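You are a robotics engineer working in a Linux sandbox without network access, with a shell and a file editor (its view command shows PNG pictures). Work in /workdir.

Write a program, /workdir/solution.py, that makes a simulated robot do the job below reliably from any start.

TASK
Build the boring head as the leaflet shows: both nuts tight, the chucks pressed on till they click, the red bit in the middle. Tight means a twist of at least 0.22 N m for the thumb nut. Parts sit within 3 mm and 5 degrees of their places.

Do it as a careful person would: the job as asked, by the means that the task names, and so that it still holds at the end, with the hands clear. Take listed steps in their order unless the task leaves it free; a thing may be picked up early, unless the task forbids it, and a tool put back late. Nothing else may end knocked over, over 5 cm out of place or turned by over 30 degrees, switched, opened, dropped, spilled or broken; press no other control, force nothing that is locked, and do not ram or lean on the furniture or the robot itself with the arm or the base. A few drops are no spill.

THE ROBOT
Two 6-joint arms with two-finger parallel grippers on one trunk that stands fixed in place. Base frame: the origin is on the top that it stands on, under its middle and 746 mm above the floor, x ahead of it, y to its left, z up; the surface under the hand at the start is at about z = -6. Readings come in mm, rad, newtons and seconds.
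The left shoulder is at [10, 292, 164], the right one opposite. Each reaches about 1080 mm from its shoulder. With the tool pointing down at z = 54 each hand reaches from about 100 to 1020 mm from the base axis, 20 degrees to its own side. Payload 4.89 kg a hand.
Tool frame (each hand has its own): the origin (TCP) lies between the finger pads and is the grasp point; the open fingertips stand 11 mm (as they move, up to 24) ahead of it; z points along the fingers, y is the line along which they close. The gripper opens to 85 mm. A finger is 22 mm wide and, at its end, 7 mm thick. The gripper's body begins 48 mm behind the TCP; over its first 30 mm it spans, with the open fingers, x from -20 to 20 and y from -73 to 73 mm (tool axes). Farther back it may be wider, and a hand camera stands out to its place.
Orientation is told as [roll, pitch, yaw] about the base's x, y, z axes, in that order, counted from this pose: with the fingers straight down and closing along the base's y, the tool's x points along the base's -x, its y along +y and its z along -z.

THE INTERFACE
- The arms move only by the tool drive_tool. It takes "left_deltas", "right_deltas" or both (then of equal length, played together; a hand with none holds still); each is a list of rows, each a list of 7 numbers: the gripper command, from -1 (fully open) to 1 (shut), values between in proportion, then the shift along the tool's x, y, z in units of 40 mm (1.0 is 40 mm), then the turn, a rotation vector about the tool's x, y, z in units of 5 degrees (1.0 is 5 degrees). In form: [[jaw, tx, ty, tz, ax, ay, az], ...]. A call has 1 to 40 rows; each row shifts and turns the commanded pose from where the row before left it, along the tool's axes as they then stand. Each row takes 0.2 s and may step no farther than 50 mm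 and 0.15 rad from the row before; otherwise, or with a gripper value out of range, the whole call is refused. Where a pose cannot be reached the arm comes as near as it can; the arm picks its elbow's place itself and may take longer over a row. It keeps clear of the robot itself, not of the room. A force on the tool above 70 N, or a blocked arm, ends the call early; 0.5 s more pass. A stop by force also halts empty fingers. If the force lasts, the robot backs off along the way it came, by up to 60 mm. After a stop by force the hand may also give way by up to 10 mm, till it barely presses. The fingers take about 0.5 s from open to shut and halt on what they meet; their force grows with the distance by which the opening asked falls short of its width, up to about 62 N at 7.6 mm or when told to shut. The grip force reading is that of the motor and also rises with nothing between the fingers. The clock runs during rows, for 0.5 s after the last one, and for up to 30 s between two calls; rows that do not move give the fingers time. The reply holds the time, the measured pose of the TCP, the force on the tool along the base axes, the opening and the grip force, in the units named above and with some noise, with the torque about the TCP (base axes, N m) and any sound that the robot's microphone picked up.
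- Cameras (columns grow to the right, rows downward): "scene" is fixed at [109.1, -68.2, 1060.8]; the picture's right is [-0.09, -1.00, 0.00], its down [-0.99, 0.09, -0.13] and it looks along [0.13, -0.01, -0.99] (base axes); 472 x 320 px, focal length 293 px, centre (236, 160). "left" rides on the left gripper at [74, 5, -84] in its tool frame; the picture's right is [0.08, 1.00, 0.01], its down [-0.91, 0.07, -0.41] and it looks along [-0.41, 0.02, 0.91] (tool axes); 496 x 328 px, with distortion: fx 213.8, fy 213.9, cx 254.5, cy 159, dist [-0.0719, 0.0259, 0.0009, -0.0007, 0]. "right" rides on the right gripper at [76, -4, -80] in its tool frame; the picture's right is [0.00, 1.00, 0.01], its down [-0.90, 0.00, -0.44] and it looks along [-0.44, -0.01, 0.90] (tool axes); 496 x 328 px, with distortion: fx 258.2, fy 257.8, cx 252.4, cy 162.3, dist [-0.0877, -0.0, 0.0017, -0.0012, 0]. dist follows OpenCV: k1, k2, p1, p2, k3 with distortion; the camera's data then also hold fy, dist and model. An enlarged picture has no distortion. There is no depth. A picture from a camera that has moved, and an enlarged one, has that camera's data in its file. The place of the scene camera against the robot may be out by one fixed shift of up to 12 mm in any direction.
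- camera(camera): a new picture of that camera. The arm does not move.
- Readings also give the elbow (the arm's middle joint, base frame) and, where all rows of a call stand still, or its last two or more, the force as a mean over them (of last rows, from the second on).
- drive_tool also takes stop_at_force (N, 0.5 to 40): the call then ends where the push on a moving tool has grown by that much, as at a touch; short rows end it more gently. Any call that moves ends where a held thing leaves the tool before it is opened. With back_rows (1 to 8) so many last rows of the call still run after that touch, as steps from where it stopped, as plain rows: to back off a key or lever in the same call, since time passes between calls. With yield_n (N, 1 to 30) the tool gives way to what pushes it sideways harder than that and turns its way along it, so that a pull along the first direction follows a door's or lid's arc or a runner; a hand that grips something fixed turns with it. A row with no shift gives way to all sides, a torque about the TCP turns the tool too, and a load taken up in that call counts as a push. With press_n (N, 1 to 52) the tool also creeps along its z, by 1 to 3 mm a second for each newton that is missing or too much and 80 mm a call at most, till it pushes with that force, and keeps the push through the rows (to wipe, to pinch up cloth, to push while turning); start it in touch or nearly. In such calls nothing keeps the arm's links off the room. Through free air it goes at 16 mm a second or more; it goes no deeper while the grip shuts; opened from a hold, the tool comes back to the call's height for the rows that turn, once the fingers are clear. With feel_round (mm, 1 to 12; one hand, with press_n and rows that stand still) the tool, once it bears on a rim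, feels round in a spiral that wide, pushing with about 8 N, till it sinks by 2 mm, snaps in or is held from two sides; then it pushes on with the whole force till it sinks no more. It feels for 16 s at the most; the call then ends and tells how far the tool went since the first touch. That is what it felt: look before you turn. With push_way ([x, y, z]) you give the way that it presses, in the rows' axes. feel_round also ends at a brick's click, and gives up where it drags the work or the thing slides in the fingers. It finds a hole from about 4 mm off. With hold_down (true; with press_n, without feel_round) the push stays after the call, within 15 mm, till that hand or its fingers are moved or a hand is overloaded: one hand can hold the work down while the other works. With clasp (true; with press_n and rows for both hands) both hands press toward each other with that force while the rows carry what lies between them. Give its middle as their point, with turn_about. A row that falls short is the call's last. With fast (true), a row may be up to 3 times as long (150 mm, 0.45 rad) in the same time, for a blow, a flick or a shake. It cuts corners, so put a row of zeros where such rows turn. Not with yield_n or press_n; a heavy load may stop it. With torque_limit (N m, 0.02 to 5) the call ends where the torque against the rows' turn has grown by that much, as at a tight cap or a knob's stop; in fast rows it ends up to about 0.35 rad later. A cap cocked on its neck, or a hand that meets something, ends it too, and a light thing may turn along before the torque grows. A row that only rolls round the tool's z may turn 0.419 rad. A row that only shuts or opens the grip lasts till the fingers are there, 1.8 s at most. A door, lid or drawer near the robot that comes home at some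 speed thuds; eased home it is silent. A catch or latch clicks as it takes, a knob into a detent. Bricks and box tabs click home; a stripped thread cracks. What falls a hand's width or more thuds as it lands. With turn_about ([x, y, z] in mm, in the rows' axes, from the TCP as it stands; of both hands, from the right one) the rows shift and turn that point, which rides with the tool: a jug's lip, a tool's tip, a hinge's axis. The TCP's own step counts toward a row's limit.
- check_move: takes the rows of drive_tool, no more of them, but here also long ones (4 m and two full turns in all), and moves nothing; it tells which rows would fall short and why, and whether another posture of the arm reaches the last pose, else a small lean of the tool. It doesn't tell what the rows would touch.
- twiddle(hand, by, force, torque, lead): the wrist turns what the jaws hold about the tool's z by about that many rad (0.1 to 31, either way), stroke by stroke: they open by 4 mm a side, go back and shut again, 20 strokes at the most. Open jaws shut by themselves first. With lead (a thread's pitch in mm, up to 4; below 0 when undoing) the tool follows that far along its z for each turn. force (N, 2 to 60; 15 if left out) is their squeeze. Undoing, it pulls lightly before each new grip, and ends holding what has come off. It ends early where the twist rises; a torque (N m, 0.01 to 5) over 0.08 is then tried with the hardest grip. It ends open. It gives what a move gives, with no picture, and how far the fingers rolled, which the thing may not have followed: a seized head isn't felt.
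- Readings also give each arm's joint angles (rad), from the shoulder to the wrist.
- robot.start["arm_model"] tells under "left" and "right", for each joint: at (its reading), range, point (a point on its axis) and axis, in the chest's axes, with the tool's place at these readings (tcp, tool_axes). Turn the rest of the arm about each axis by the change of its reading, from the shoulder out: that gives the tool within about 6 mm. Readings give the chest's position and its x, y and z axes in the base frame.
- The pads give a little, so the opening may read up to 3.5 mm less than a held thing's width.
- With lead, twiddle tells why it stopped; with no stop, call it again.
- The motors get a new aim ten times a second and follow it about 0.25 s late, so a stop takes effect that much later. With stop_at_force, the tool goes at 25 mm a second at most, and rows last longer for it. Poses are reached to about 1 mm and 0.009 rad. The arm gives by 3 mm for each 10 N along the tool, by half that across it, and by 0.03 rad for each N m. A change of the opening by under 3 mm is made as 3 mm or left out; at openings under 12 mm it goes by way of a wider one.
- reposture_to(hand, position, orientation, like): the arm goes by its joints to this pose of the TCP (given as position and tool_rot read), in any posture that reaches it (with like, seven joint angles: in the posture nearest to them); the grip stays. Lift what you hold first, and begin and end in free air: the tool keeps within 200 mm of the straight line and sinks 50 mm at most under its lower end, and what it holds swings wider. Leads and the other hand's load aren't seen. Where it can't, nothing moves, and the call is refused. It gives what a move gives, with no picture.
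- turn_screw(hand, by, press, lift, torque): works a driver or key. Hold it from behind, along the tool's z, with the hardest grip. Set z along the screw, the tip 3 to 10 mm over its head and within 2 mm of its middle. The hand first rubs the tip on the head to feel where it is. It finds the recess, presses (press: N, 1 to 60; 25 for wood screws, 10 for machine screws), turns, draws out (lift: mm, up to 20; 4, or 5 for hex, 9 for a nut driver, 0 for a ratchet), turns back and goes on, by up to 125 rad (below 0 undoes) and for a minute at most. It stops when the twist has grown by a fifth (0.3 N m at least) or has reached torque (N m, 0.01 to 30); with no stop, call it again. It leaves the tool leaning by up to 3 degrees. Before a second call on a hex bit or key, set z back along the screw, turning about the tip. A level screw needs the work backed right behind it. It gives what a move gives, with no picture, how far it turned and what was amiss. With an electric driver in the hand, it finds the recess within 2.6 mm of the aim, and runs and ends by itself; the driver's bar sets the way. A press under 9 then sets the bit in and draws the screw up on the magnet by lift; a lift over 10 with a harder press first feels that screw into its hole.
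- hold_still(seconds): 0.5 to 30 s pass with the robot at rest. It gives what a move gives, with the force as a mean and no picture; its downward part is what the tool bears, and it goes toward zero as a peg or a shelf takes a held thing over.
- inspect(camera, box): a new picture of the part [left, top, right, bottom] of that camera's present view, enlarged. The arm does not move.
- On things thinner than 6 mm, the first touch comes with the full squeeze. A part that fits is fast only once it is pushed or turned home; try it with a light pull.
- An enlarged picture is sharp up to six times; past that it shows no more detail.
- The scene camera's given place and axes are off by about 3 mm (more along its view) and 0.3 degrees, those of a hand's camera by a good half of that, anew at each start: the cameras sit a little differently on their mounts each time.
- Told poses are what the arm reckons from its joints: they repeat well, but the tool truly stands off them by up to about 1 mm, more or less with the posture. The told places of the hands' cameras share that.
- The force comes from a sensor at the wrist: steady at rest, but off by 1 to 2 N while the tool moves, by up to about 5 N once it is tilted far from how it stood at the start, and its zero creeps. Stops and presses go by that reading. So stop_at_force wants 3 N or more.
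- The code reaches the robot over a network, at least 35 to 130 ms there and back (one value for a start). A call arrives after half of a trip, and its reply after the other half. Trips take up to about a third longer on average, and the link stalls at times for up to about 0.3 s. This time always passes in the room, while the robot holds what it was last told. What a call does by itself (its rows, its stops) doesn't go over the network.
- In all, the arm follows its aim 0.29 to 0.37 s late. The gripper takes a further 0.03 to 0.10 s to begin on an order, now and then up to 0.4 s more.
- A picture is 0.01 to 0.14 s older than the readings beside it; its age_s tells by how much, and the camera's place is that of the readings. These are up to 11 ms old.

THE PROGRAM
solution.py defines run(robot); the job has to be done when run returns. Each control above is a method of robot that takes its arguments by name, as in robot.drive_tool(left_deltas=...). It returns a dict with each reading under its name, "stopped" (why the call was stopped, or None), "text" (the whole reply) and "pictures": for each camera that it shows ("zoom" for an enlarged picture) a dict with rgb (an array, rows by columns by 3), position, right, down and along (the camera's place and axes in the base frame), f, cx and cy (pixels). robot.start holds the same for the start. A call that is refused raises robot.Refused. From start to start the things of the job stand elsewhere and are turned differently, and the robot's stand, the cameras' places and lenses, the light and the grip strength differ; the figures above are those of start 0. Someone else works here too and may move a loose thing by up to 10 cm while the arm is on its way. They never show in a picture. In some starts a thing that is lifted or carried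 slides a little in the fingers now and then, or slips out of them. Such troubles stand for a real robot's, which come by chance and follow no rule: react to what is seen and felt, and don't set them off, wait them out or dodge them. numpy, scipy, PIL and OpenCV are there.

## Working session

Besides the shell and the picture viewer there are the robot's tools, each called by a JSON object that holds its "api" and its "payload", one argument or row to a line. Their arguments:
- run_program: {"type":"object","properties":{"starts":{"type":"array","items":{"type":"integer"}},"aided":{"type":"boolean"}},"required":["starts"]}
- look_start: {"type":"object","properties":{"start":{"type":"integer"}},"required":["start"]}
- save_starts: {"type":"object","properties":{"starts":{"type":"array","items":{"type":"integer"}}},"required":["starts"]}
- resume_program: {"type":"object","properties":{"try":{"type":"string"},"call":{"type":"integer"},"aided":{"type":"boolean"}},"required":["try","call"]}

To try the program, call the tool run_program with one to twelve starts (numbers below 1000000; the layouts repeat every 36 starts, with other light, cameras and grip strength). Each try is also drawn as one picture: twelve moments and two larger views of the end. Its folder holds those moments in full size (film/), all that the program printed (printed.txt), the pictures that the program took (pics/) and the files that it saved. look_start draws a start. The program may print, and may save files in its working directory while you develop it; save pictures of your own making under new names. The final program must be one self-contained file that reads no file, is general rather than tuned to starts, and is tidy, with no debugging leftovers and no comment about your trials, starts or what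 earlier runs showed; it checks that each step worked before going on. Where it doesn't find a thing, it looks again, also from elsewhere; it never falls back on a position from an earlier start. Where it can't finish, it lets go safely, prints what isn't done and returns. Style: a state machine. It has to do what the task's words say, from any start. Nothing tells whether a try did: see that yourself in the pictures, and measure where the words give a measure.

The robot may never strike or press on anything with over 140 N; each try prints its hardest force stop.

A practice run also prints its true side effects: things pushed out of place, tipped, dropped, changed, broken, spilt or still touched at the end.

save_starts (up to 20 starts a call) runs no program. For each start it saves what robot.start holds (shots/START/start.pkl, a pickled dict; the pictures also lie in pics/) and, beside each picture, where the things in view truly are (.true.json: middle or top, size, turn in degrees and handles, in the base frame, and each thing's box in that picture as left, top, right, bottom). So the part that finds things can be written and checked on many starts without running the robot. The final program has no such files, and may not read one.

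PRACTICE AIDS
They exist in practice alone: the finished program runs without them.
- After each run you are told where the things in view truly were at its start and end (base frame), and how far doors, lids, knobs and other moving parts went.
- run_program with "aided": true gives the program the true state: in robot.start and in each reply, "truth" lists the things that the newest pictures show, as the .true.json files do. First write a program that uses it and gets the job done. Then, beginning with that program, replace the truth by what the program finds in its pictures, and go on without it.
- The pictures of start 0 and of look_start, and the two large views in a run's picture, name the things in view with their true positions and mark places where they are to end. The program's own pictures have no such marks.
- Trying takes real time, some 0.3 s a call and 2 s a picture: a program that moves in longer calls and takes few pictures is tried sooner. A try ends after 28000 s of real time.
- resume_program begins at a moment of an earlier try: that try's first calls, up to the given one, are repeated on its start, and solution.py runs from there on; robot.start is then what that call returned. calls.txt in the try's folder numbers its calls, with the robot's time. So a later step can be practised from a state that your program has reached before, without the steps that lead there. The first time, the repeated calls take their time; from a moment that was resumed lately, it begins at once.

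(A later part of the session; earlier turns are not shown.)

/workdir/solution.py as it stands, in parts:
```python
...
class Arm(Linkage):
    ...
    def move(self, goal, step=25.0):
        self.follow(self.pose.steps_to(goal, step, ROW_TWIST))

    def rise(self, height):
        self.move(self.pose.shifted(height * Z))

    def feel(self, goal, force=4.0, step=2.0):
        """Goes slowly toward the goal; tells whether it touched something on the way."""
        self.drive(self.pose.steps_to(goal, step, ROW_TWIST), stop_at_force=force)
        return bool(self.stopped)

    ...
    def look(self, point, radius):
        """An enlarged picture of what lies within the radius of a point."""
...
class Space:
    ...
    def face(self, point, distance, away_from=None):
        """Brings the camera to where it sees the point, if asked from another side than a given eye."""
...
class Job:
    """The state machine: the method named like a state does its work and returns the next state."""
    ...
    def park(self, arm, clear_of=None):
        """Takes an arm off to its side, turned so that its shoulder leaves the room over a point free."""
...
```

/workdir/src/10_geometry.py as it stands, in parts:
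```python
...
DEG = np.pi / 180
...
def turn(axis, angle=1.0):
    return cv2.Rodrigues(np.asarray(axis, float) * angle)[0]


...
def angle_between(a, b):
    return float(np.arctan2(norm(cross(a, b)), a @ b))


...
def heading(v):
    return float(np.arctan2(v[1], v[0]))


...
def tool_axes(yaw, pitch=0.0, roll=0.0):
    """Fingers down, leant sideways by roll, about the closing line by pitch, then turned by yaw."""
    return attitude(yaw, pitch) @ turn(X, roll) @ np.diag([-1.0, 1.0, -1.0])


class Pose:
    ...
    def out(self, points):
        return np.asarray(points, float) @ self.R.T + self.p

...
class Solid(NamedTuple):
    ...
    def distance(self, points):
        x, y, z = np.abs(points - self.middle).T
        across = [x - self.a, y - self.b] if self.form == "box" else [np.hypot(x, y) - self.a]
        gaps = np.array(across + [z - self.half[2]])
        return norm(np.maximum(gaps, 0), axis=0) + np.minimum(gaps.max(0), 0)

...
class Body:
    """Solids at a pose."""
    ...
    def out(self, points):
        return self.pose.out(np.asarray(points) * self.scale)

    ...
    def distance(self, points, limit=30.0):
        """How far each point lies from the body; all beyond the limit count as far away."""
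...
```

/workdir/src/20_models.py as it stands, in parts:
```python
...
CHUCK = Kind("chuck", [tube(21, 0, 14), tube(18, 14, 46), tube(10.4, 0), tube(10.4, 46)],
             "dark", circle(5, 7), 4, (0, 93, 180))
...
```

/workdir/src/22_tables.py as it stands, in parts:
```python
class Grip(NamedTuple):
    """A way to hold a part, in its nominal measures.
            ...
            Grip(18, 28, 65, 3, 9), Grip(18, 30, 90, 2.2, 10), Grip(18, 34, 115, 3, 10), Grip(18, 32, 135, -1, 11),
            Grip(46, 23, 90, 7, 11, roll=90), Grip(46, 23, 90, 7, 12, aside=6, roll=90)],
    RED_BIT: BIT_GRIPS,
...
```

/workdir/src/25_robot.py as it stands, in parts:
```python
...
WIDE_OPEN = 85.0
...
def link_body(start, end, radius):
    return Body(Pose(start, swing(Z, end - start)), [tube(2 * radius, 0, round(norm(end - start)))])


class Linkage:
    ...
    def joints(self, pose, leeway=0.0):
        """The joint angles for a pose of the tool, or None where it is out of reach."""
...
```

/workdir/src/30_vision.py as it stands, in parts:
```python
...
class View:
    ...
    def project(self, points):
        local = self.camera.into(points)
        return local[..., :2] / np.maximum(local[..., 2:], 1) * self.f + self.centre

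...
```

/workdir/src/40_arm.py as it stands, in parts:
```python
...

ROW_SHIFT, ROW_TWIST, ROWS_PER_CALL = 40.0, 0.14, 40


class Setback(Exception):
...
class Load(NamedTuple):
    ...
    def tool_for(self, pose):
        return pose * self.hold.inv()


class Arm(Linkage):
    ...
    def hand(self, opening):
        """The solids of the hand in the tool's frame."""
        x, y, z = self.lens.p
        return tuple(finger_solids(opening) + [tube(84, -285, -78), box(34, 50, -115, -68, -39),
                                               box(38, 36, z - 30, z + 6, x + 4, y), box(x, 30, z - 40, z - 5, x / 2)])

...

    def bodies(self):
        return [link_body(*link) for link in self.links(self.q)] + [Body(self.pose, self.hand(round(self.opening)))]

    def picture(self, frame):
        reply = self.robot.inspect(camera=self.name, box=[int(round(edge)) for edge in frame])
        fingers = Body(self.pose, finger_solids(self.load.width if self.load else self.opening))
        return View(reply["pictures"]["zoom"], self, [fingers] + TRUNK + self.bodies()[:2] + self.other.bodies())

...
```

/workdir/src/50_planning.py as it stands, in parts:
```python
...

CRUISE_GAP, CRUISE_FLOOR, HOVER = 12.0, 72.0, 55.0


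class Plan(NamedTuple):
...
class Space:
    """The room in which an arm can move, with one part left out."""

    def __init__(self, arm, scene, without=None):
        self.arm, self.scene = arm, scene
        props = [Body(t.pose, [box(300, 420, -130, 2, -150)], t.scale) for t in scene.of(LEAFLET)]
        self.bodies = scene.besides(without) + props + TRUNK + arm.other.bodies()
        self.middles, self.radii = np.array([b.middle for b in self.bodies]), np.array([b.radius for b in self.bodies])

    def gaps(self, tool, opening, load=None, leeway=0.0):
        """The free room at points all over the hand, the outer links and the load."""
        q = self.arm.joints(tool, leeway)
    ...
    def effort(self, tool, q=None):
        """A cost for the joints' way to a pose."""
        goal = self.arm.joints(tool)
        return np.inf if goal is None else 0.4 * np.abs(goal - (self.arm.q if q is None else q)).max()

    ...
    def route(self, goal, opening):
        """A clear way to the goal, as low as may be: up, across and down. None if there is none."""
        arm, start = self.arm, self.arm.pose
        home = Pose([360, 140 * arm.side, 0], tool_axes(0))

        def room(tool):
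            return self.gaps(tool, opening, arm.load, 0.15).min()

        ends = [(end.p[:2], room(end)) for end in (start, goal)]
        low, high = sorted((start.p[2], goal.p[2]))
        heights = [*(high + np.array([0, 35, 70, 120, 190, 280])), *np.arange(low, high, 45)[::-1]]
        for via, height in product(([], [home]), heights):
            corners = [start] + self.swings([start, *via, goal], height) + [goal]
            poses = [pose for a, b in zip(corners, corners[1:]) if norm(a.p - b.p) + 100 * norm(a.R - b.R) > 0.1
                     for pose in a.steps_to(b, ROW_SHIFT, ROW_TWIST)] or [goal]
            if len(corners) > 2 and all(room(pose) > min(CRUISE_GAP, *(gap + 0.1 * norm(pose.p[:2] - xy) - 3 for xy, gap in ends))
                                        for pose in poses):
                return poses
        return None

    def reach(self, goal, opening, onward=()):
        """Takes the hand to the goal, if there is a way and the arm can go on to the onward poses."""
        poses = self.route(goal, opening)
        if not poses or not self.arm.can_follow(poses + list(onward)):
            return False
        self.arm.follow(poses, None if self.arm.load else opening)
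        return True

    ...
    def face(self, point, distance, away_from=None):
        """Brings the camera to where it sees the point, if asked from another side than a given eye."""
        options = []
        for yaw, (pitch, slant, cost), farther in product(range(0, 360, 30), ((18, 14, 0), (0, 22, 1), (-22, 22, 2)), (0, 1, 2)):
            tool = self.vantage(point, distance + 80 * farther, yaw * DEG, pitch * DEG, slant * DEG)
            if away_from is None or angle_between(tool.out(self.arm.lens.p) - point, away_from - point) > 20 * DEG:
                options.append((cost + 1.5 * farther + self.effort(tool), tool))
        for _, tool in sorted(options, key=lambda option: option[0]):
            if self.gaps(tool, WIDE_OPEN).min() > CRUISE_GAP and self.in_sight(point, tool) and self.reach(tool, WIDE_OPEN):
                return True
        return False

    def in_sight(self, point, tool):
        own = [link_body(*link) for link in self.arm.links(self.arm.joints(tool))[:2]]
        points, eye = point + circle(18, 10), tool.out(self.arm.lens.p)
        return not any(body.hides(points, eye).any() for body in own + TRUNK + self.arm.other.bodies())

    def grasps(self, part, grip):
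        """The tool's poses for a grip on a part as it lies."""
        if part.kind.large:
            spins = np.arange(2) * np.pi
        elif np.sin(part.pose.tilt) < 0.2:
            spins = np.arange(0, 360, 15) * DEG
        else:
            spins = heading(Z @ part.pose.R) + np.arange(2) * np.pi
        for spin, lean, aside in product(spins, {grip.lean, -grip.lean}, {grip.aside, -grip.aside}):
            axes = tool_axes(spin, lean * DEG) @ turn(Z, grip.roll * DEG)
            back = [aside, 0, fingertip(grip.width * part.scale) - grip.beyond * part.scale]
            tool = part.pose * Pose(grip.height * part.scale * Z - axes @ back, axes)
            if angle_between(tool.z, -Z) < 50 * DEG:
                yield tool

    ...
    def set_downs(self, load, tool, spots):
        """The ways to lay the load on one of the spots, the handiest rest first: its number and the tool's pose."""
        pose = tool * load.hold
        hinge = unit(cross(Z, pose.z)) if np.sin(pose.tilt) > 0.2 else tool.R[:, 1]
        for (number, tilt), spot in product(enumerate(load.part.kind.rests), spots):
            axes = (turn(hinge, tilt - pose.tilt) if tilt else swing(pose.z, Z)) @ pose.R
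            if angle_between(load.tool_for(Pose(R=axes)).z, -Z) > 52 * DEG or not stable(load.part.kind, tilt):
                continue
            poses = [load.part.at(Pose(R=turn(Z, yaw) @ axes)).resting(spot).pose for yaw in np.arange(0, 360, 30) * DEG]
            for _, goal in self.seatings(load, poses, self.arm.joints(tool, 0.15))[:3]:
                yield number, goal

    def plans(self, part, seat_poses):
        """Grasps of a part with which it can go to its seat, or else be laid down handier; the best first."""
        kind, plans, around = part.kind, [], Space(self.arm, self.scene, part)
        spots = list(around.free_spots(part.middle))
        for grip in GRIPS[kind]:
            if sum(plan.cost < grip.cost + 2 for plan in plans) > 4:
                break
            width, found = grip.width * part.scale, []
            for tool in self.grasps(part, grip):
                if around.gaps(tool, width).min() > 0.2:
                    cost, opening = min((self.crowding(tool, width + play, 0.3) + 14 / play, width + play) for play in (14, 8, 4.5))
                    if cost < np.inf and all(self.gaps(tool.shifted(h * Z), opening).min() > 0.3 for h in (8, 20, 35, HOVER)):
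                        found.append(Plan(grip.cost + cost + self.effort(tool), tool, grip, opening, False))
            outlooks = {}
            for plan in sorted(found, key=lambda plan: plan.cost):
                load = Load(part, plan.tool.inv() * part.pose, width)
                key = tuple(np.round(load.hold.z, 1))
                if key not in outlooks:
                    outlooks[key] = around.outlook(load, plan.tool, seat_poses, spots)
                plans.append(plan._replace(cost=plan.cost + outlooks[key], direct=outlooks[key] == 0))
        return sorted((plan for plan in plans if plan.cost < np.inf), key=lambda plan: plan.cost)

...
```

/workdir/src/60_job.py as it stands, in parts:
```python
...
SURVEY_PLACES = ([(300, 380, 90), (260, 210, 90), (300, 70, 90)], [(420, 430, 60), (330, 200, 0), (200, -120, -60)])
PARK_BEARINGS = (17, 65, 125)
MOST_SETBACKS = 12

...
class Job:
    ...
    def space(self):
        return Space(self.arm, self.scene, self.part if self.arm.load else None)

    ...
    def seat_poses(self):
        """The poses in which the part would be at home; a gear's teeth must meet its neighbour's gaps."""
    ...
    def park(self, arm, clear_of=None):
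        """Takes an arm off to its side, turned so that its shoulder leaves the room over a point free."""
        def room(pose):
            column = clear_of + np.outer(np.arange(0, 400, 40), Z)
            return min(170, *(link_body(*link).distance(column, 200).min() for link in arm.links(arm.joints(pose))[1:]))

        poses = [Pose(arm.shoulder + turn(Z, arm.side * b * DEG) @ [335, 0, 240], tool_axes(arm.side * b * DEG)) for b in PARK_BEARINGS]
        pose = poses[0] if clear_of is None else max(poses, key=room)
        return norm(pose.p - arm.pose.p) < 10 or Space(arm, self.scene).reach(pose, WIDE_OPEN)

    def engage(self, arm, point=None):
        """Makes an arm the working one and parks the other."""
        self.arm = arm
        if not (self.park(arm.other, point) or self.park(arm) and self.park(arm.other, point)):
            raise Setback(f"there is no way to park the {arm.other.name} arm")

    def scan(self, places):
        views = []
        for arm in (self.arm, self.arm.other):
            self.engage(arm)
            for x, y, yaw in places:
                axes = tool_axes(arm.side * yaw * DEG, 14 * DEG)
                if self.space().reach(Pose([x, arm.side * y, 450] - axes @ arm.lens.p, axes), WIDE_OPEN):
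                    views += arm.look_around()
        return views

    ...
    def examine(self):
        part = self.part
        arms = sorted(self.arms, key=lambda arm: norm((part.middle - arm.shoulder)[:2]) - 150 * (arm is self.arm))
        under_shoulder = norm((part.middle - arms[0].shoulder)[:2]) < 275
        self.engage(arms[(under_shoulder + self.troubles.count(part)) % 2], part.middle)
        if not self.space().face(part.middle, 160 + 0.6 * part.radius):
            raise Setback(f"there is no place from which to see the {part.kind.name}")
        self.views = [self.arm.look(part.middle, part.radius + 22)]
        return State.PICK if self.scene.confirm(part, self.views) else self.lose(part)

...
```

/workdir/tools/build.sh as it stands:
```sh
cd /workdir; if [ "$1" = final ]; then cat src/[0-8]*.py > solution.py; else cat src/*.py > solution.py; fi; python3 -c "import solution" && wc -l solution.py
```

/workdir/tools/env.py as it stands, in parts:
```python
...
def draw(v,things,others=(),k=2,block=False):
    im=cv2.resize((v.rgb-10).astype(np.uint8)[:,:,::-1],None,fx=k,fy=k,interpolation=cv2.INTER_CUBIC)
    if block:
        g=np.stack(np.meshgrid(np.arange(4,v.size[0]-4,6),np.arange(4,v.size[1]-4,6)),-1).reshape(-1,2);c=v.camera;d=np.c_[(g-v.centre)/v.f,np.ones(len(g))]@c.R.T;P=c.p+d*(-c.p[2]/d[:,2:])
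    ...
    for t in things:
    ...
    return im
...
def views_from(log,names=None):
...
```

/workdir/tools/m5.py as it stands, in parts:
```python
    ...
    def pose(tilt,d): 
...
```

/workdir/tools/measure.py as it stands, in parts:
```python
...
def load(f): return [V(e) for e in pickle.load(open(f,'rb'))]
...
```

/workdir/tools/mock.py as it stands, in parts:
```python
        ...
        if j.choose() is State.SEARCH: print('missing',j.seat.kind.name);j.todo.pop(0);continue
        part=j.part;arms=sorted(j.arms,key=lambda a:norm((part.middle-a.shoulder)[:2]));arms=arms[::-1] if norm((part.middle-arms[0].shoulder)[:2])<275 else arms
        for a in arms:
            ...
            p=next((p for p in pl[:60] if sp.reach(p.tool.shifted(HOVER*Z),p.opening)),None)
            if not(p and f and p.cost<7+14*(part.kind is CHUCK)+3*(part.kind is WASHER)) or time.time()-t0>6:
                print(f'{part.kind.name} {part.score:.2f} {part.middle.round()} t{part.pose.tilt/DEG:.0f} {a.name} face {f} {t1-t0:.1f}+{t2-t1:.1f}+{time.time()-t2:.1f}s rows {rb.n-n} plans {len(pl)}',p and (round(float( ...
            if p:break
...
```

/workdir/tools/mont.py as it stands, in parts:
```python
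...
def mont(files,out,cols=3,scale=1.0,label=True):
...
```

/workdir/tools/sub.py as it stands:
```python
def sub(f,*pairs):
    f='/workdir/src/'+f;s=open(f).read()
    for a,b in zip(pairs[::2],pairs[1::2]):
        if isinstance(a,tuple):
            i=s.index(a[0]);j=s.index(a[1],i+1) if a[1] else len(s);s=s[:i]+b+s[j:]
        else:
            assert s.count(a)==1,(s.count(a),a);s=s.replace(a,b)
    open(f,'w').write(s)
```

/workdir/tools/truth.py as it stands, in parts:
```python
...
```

View /workdir/out/a.png

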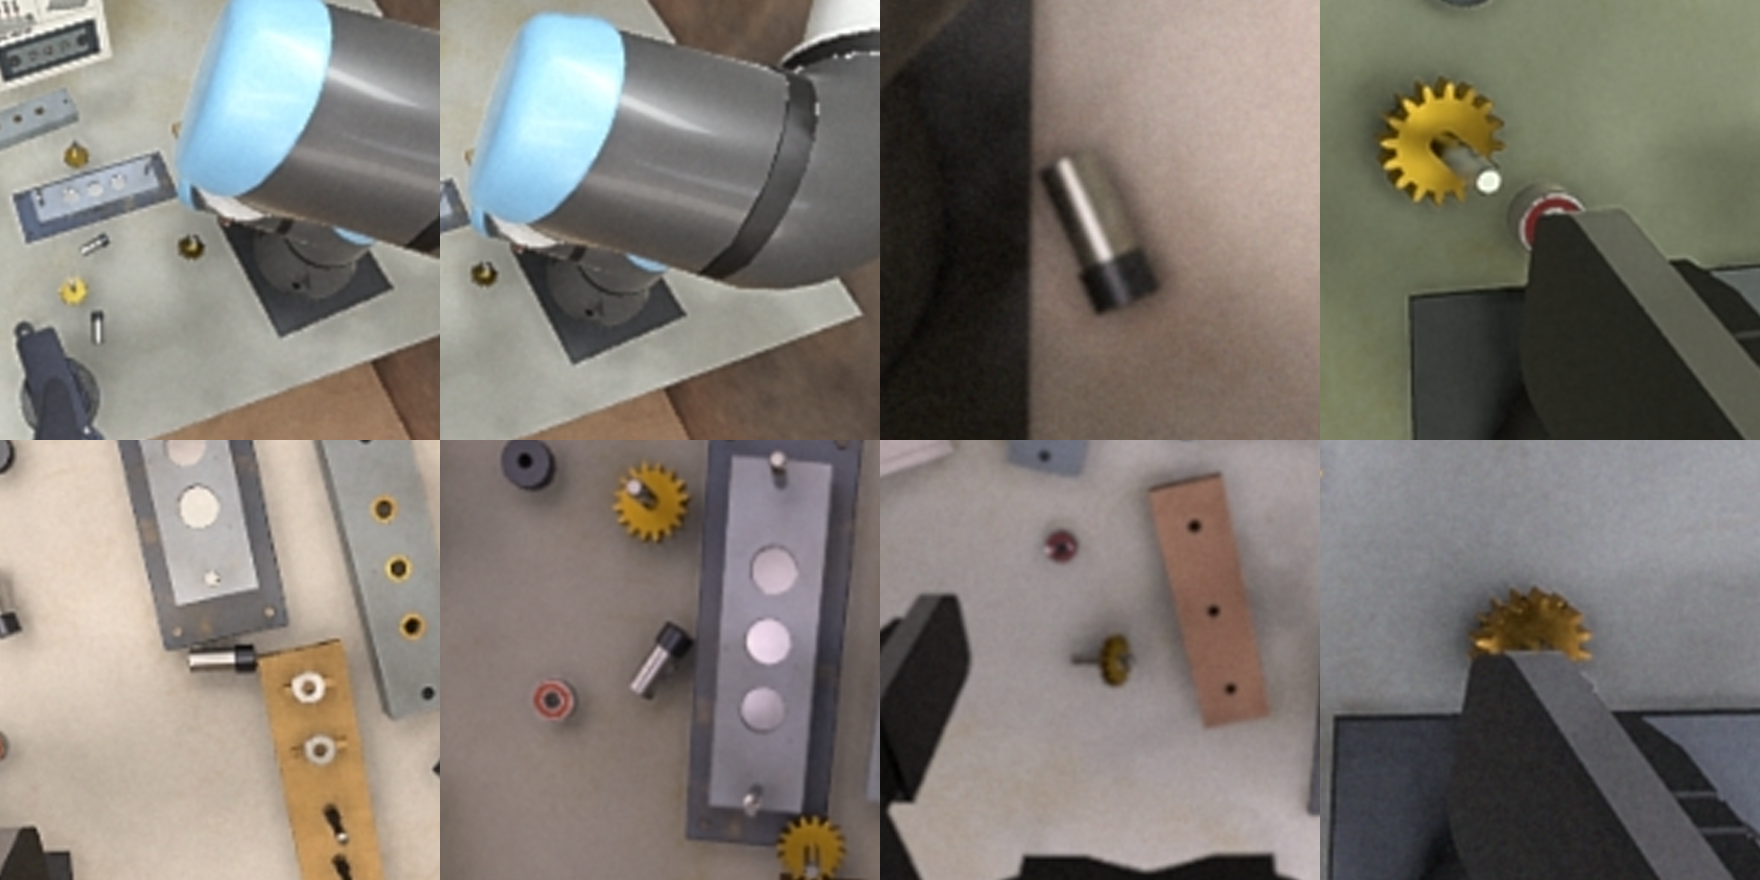

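```bash
cd /workdir && export OMP_NUM_THREADS=1 OPENBLAS_NUM_THREADS=1 && cat > tools/t3.py <<'E'
exec(open('tools/env.py').read())
ims=[]
for s,p in((19,(155,-336,0)),(19,(103,-576,0))):
    log,truth=pickle.load(open(f'runs/011_start{s}/log.pkl','rb'));vs,arms=views_from(log,['survey']);p=np.array(p,float)
    for v in sorted(vs,key=lambda v:np.abs(v.project(p)/v.size-.5).max())[:2]:
      c=v.project(p).astype(int)*3
      im=draw(v,[],(),3);im=cv2.copyMakeBorder(im,170,170,170,170,0);ims.append(im[max(c[1],0):c[1]+340,max(c[0],0):c[0]+340])
mont(ims,'out/a.png',4)
E
python3 tools/t3.py; python3 tools/truth.py 19 15
```

```text
-- 19 [-101.0, -24.4, 829.6] [559.8, -31.4, 320.7] [405.0, -445.3, 305.3]
   ball bearing [25, 25, 12] (341,299,-2) (456,149,-2)
   geared spindle [43, 43, 61] (132,-72,23) (343,-158,23) (128,-261,23)
   black dowel bit [10, 10, 68] (302,-444,30) (296,-522,30)
   red dowel bit [10, 10, 68] (299,-483,30)
   gear cover [195, 55, 29] (439,-92,7 y92 t0)
   thick washer [21, 21, 4] (302,-352,21) (305,-396,21)
   quick chuck [20, 20, 45] (191,-129,2 y97 t93) (71,-84,2 y160 t93)
   thumb nut [29, 29, 16] (215,-357,0)
   head leaflet [417, 191, 263] (616,-87,124 y-91 t0)
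-- 15 [74.5, -211.0, 1067.9] [556.1, 74.8, 329.8] [453.9, -384.0, 338.5]
   ball bearing [25, 25, 12] (218,2,5) (120,-118,5) (195,93,5)
   geared spindle [43, 43, 62] (392,26,30) (135,38,30) (202,252,30)
   black dowel bit [10, 10, 68] (339,-347,37) (339,-386,37)
   red dowel bit [10, 10, 68] (339,-425,37)
   gear cover [195, 55, 29] (444,-166,13 y102 t0)
   thick washer [21, 21, 4] (334,-253,27) (340,-310,24 y-85 t20)
   quick chuck [21, 21, 45] (479,245,9 y-18 t93) (182,-424,9 y115 t93)
   thumb nut [29, 29, 16] (182,-268,7) (361,-161,7)Traceback (most recent call last):
  File "/workdir/tools/t3.py", line 8, in <module>
    mont(ims,'out/a.png',4)
    ~~~~^^^^^^^^^^^^^^^^^^^
  File "/workdir/tools/mont.py", line 4, in mont
    ims=[cv2.resize(i,None,fx=scale,fy=scale,interpolation=cv2.INTER_CUBIC if scale>1 else cv2.INTER_AREA) for i in ims]
         ~~~~~~~~~~^^^^^^^^^^^^^^^^^^^^^^^^^^^^^^^^^^^^^^^^^^^^^^^^^^^^^^^^^^^^^^^^^^^^^^^^^^^^^^^^^^^^^^^
cv2.error: OpenCV(4.12.0) /io/opencv/modules/imgproc/src/resize.cpp:4208: error: (-215:Assertion failed) !ssize.empty() in function 'resize'
```

View /workdir/out/a.png

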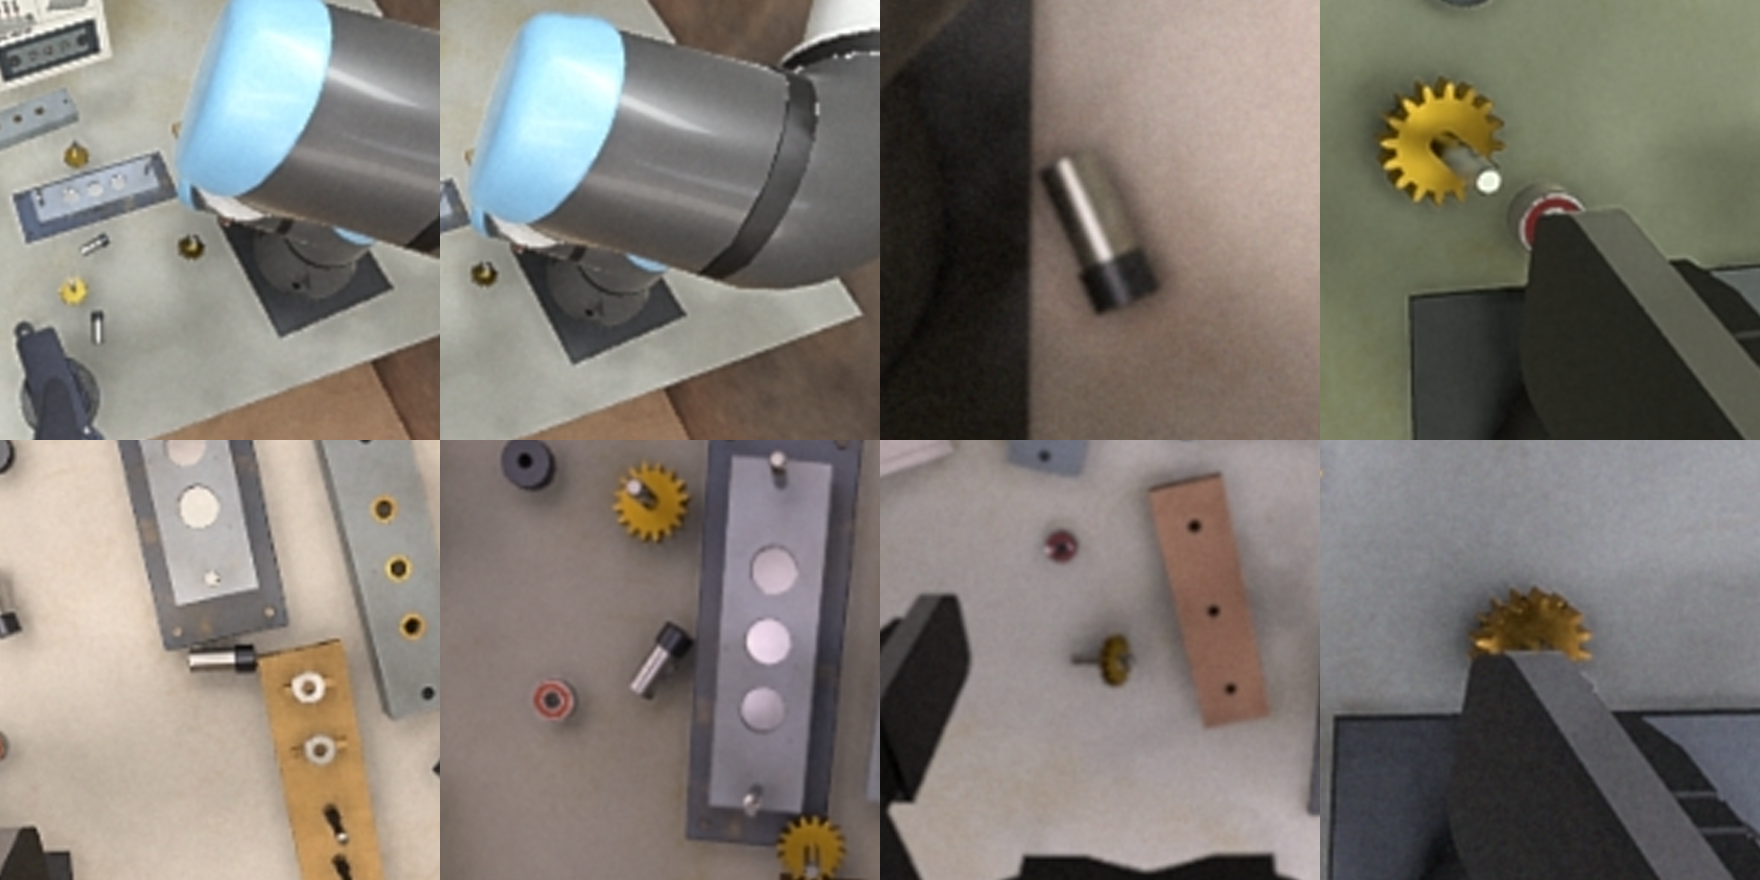

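```bash
cd /workdir && python3 tools/mont.py out/a.png 4 0.95 $(for s in 1 2 3 5 6 9 10 11 12 13 14 16 17 18 19 15; do echo shots/$s/pics/000_scene.png; done)
```

```text
(no output)
```

View /workdir/out/a.png

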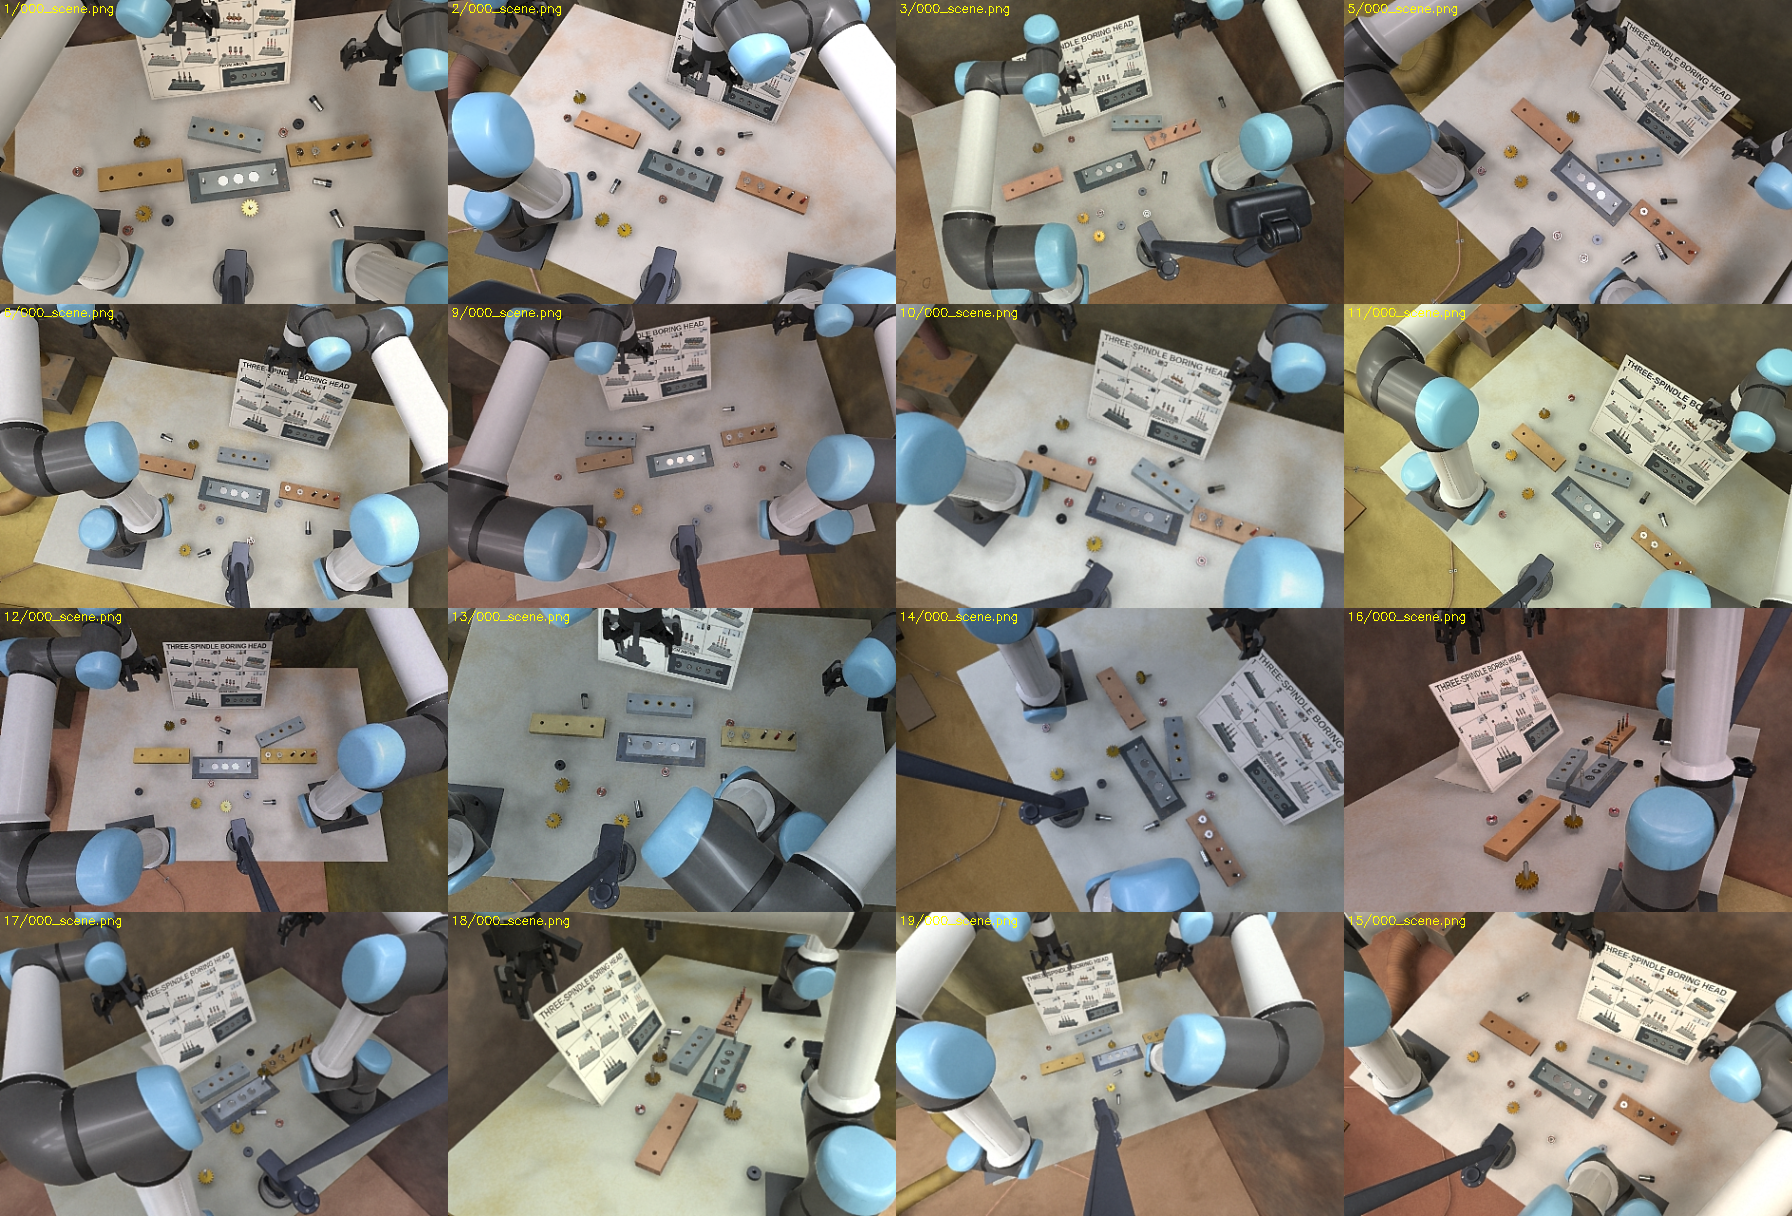

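View /workdir/runs/011_start19/film/05_19s.png

```text
The path /workdir/runs/011_start19/film/05_19s.png does not exist. Please provide a valid path.
```

```bash
cd /workdir && python3 - <<'E'
import json,numpy as np
np.set_printoptions(precision=0,suppress=True)
for s,o,pts in((12,(0,608),[(323,865),(328,908)]),(19,(896,912),[(1215,1130),(1280,1212),(970,1052),(985,1048)]),(9,(448,304),[(797,550),(823,605)]),(6,(0,304),[(90,375),(60,368)]),(16,(1344,608),[(1720,835),(1790,853)])):
    c=json.load(open(f'shots/{s}/pics/000_scene.json'))
    for p in pts:
        u=(np.array(p)-o)/.95;d=np.array(c['along'])+(u[0]-c['cx'])/c['f']*np.array(c['right'])+(u[1]-c['cy'])/c['f']*np.array(c['down']);P=np.array(c['position'])
        print(s,P+d*(-746-P[2])/d[2])
E
ls runs/011_start19/film
```

```text
12 [-295. -544. -746.]
12 [-544. -501. -746.]
19 [-305. -781. -746.]
19 [-935. -890. -746.]
19 [1218. 1023. -746.]
19 [1208.  882. -746.]
9 [ -97. -663. -746.]
9 [-396. -769. -746.]
6 [1147. 1103. -746.]
6 [1181. 1326. -746.]
16 [-202. -880. -746.]
16 [-532. -846. -746.]
00_0s.png
01_6s.png
02_6s.png
03_12s.png
04_18s.png
05_18s.png
06_24s.png
07_24s.png
08_30s.png
09_30s.png
10_30s.png
11_30s.png
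```

View /workdir/runs/011_start19/film.png

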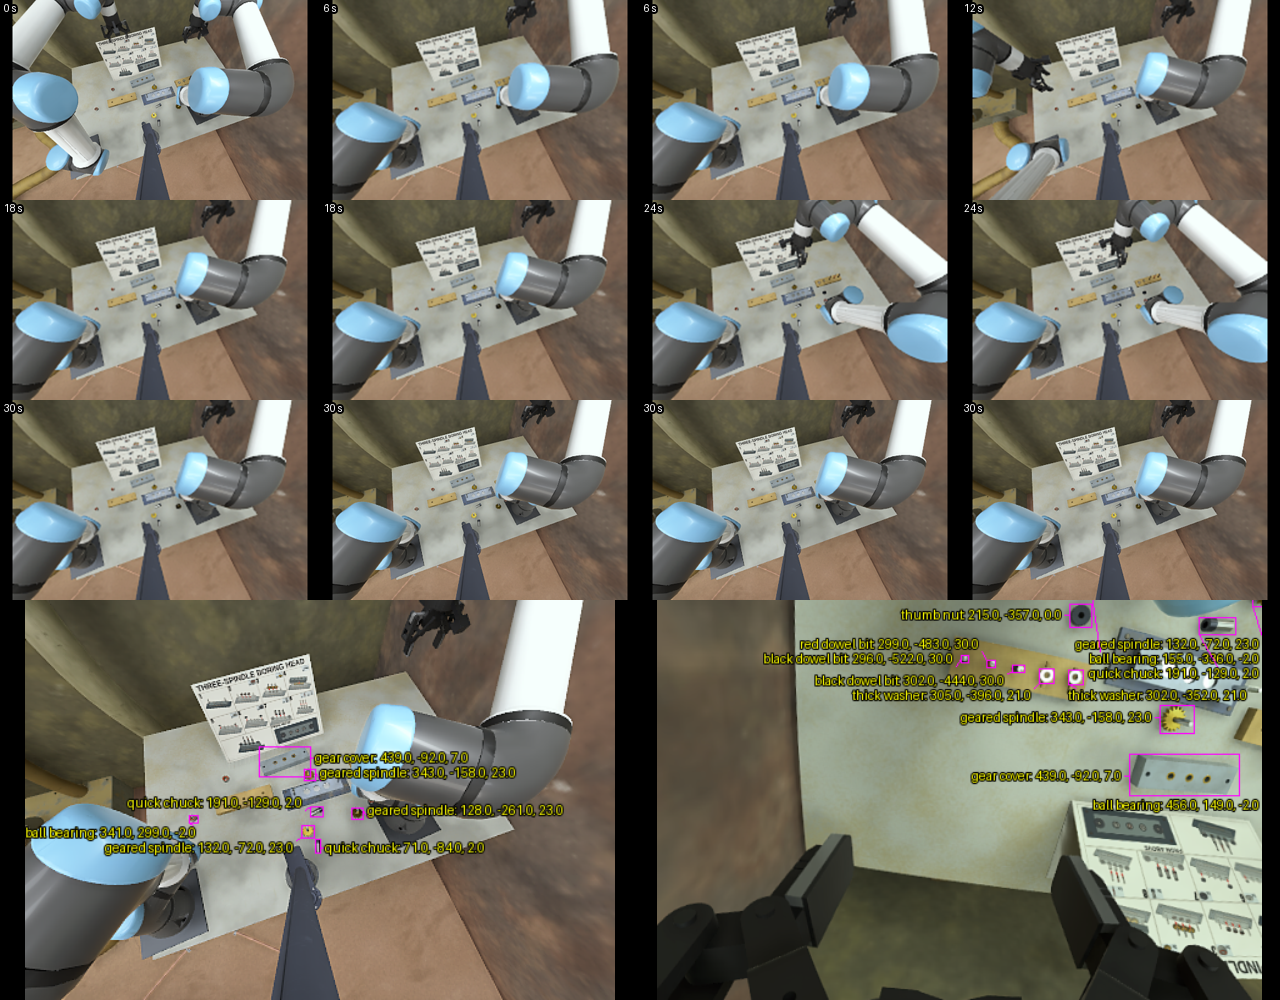

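```bash
cd /workdir && export OMP_NUM_THREADS=1 OPENBLAS_NUM_THREADS=1 && python3 - <<'E'
exec(open('/workdir/tools/sub.py').read())
sub('50_planning.py',
'''    """The room in which an arm can move, with one part left out."""

    def __init__(self, arm, scene, without=None):''','''    """The room in which an arm can move, with one part left out and the other hand at some pose."""

    def __init__(self, arm, scene, without=None, other_at=None):''',
'''        self.arm, self.scene = arm, scene
''','''        self.arm, self.scene, self.other_at = arm, scene, other_at
''',
'TRUNK + arm.other.bodies()\n','TRUNK + arm.other.bodies(other_at)\n',
'        home = Pose([360, 140 * arm.side, 0], tool_axes(0))\n','        vias = [[]] + [[Pose([x, y * arm.side, 0], tool_axes(0))] for x, y in DETOURS]\n',
'product(([], [home]), heights)','product(vias, heights)',
'CRUISE_GAP, CRUISE_FLOOR, HOVER = 12.0, 72.0, 55.0\n','CRUISE_GAP, CRUISE_FLOOR, HOVER = 12.0, 72.0, 55.0\nDETOURS = ((360, 140), (450, -200))\n',
('        for _, tool in sorted(options, key=lambda option: option[0]):','    def in_sight'),
'''        tools = (tool for _, tool in sorted(options, key=lambda option: option[0])
                 if self.gaps(tool, WIDE_OPEN).min() > CRUISE_GAP and self.in_sight(point, tool))
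        return any(self.reach(tool, WIDE_OPEN) for tool in islice(tools, 20))

''',
'''            spins = heading(Z @ part.pose.R) + np.arange(2) * np.pi
''','''            spins = heading(Z @ part.pose.R) + np.arange(0, 360, 15) * DEG
''',
('        if part.kind.large:\n            spins','        for spin, lean, aside'),
'''        spins = np.arange(2) * np.pi if part.kind.large else heading(Z @ part.pose.R) + np.arange(0, 360, 15) * DEG
''',
('        pose = tool * load.hold\n','            if angle_between(load.tool_for(Pose(R=axes))'),
'''        for (number, tilt), spot in product(enumerate(load.part.kind.rests), spots):
            axes = turn(Y, tilt) @ turn(Z, -heading(Z @ load.hold.R))
''',
'Space(self.arm, self.scene, part)','Space(self.arm, self.scene, part, self.other_at)',
'grip.cost + cost + self.effort(tool), tool','grip.cost + cost + self.effort(tool) + 8 * abs(tool.R[2, 1]), tool',
)
sub('40_arm.py',('    def bodies(self):','    def picture'),'''    def bodies(self, pose=None):
        """The links and the hand, as they stand or as they would with the tool at a pose."""
        links = self.links(self.joints(pose) if pose else self.q)
        return [link_body(*link) for link in links] + [Body(pose or self.pose, self.hand(round(self.opening)))]

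    def parking(self, clear_of=None):
        """A pose off to the side, turned so that the shoulder leaves the room over a point free."""
        def room(pose):
            column = clear_of + np.outer(np.arange(0, 400, 40), Z)
            return min(170, *(body.distance(column, 200).min() for body in self.bodies(pose)[1:]))

        poses = [Pose(self.shoulder + turn(Z, a) @ [335, 0, 240], tool_axes(a)) for a in self.side * PARK_BEARINGS]
        return poses[0] if clear_of is None else max(poses, key=room)

''','ROWS_PER_CALL = 40.0, 0.14, 40\n','ROWS_PER_CALL = 40.0, 0.14, 40\nPARK_BEARINGS = np.array([17, 65, 125]) * DEG\n')
sub('60_job.py','PARK_BEARINGS = (17, 65, 125)\n','',
('        """Takes an arm off to its side','        return norm(pose.p - arm.pose.p) < 10'),'        pose = arm.parking(clear_of)\n',
('        arms = sorted(self.arms, key=lambda arm: norm((part.middle','        if not self.space().face'),
'''        prospects = {arm: self.prospect(arm) for arm in self.arms}
        arms = sorted(self.arms, key=prospects.get)
        self.engage(arms[self.troubles.count(part) % 2], part.middle)
''',
'    def scan(self, places):','''    def prospect(self, arm):
        """A cost for fetching the part with an arm."""
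        part = self.part
        plans = Space(arm, self.scene, other_at=arm.other.parking(part.middle)).plans(part, self.seat_poses())
        return (plans[0].cost if plans else 99) + norm(part.middle - arm.shoulder) / 100 + 2 * (arm is not self.arm)

    def scan(self, places):''')
sub('22_tables.py','Grip(46, 23, 90, 7, 12, aside=6, roll=90)]','Grip(46, 23, 90, 7, 12, aside=6, roll=90),\n            Grip(46, 23, 90, 1.5, 13, roll=90)]')
s=open('tools/mock.py').read()
i=s.index("part=j.part;arms=");k=s.index("\n",i)
s=s[:i]+"part=j.part;arms=sorted(j.arms,key=j.prospect)"+s[k:]
s=s.replace("7+14*(part.kind is CHUCK)","7+31*(part.kind is CHUCK)").replace("round(p.opening),p.direct)","round(p.opening),p.direct,round(float(p.tool.R[2,1]),2))")
open('tools/mock.py','w').write(s)
E
(python3 tools/mock.py 73 4 7 8 9 > out/m1.txt 2>&1 & python3 tools/mock.py 14 15 17 18 19 > out/m2.txt 2>&1; wait); cat out/m1.txt out/m2.txt
```

```text
== 73
bearing 0.90 [106. 295.   4.] t0 left face True 0.1+0.2+0.0s rows 38 plans 4 (21.1, (26, 9.2, 45, 0), 42, False, 0.0) [ 380. -518.  404.]
bearing 0.90 [259. 457.   4.] t0 left face True 0.0+0.8+0.0s rows 25 plans 40 (17.0, (26, 4.5, 15, 0), 42, False, 0.0) [ 380. -518.  404.]
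== 4
chuck 0.90 [ 115. -177.    3.] t93 right face True 0.0+0.5+0.0s rows 29 plans 8 (39.4, (46, 23, 90, 7), 63, False, 0.05) [380. 518. 404.]
== 7
chuck 0.90 [ 292. -172.    7.] t93 right face True 0.1+0.3+0.0s rows 25 plans 0 None [380. 518. 404.]
chuck 0.90 [ 292. -172.    7.] t93 left face True 0.1+0.4+0.0s rows 94 plans 0 None [-132. -694.  404.]
== 8
nut 0.90 [193. 375.  -0.] t0 left face True 0.1+0.3+0.0s rows 50 plans 9 (7.6, (29.3, 8, 30, 0), 44, True, 0.0) [ 380. -518.  404.]
== 9
bearing 0.90 [264. 450.   3.] t0 left face True 0.1+0.9+0.0s rows 41 plans 47 (17.3, (26, 4.5, 15, 0), 38, False, 0.0) [ 380. -518.  404.]
nut 0.90 [ 84. -39.   5.] t0 right face True 0.0+0.4+0.1s rows 35 plans 5 (8.8, (29.3, 8, 30, 0), 41, True, 0.0) [380. 518. 404.]
== 14
spindle 0.90 [355. 340.  11.] t113 right face True 0.2+0.1+0.0s rows 111 plans 2 (36.4, (10, 44, 75, 2), 24, False, 0.0) [-132.  694.  404.]
chuck 0.90 [ 344. -255.    5.] t93 right face True 0.0+0.3+0.0s rows 20 plans 2 (40.2, (46, 23, 90, 7), 60, False, -0.05) [380. 518. 404.]
== 15
chuck 0.90 [ 182. -424.    9.] t93 right face True 0.2+0.1+0.0s rows 70 plans 0 None [380. 518. 404.]
chuck 0.90 [ 182. -424.    9.] t93 left face True 0.2+0.3+0.0s rows 62 plans 0 None [ 380. -518.  404.]
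== 17
chuck 0.90 [ 212. -127.    3.] t93 right face True 0.0+0.5+0.0s rows 17 plans 3 (40.0, (46, 23, 90, 1.5), 62, False, -0.05) [380. 518. 404.]
chuck 0.90 [ 371. -366.    3.] t93 right face True 0.0+0.4+0.0s rows 13 plans 8 (39.8, (18, 30, 90, 2.2), 33, False, 0.26) [380. 518. 404.]
== 18
bearing 0.90 [462.  96.   3.] t0 left face True 0.0+0.4+0.0s rows 10 plans 0 None [ 380. -518.  404.]
bearing 0.90 [462.  96.   3.] t0 right face True 0.1+0.4+0.0s rows 66 plans 0 None [380. 518. 404.]
nut 0.90 [185. 335.   5.] t0 left face True 0.1+0.3+0.0s rows 43 plans 10 (7.6, (29.3, 8, 30, 0), 44, True, 0.0) [ 380. -518.  404.]
== 19
bearing 0.90 [ 155. -336.   -1.] t0 right face True 0.1+0.1+0.0s rows 39 plans 0 None [380. 518. 404.]
bearing 0.90 [ 155. -336.   -1.] t0 left face True 0.3+0.5+0.0s rows 82 plans 0 None [-132. -694.  404.]
nut 0.90 [ 215. -357.    1.] t0 right face True 0.0+0.3+0.0s rows 12 plans 11 (7.7, (29.3, 8, 30, 0), 43, True, 0.0) [380. 518. 404.]
```

```bash
cd /workdir && sh tools/build.sh && cat >> solution.py <<'E'
def probe(j):
    l, r = j.arms
    for a in j.arms: a.rise(max(0, 400 - a.pose.p[2]))
    j.engage(r); j.park(r)
    sp = j.space()
    print(sp.reach(Pose([330, -600, 400], tool_axes(-45*DEG)), 85))
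    print('wall', r.feel(Pose([100, -1000, 400], tool_axes(-90*DEG)), force=6, step=15), r.pose.p)
    r.move(Pose([330, -600, 400], tool_axes(-45*DEG)))
    for p in ((155,-336,0),(182,-424,0),(103,-576,0)):
        p = np.array(p, float)
        if j.space().face(p, 170): print('look', p, r.pose.p); r.look(p, 80)
    j.park(r)
Job.run = probe
E
```

```text
1573 solution.py
```

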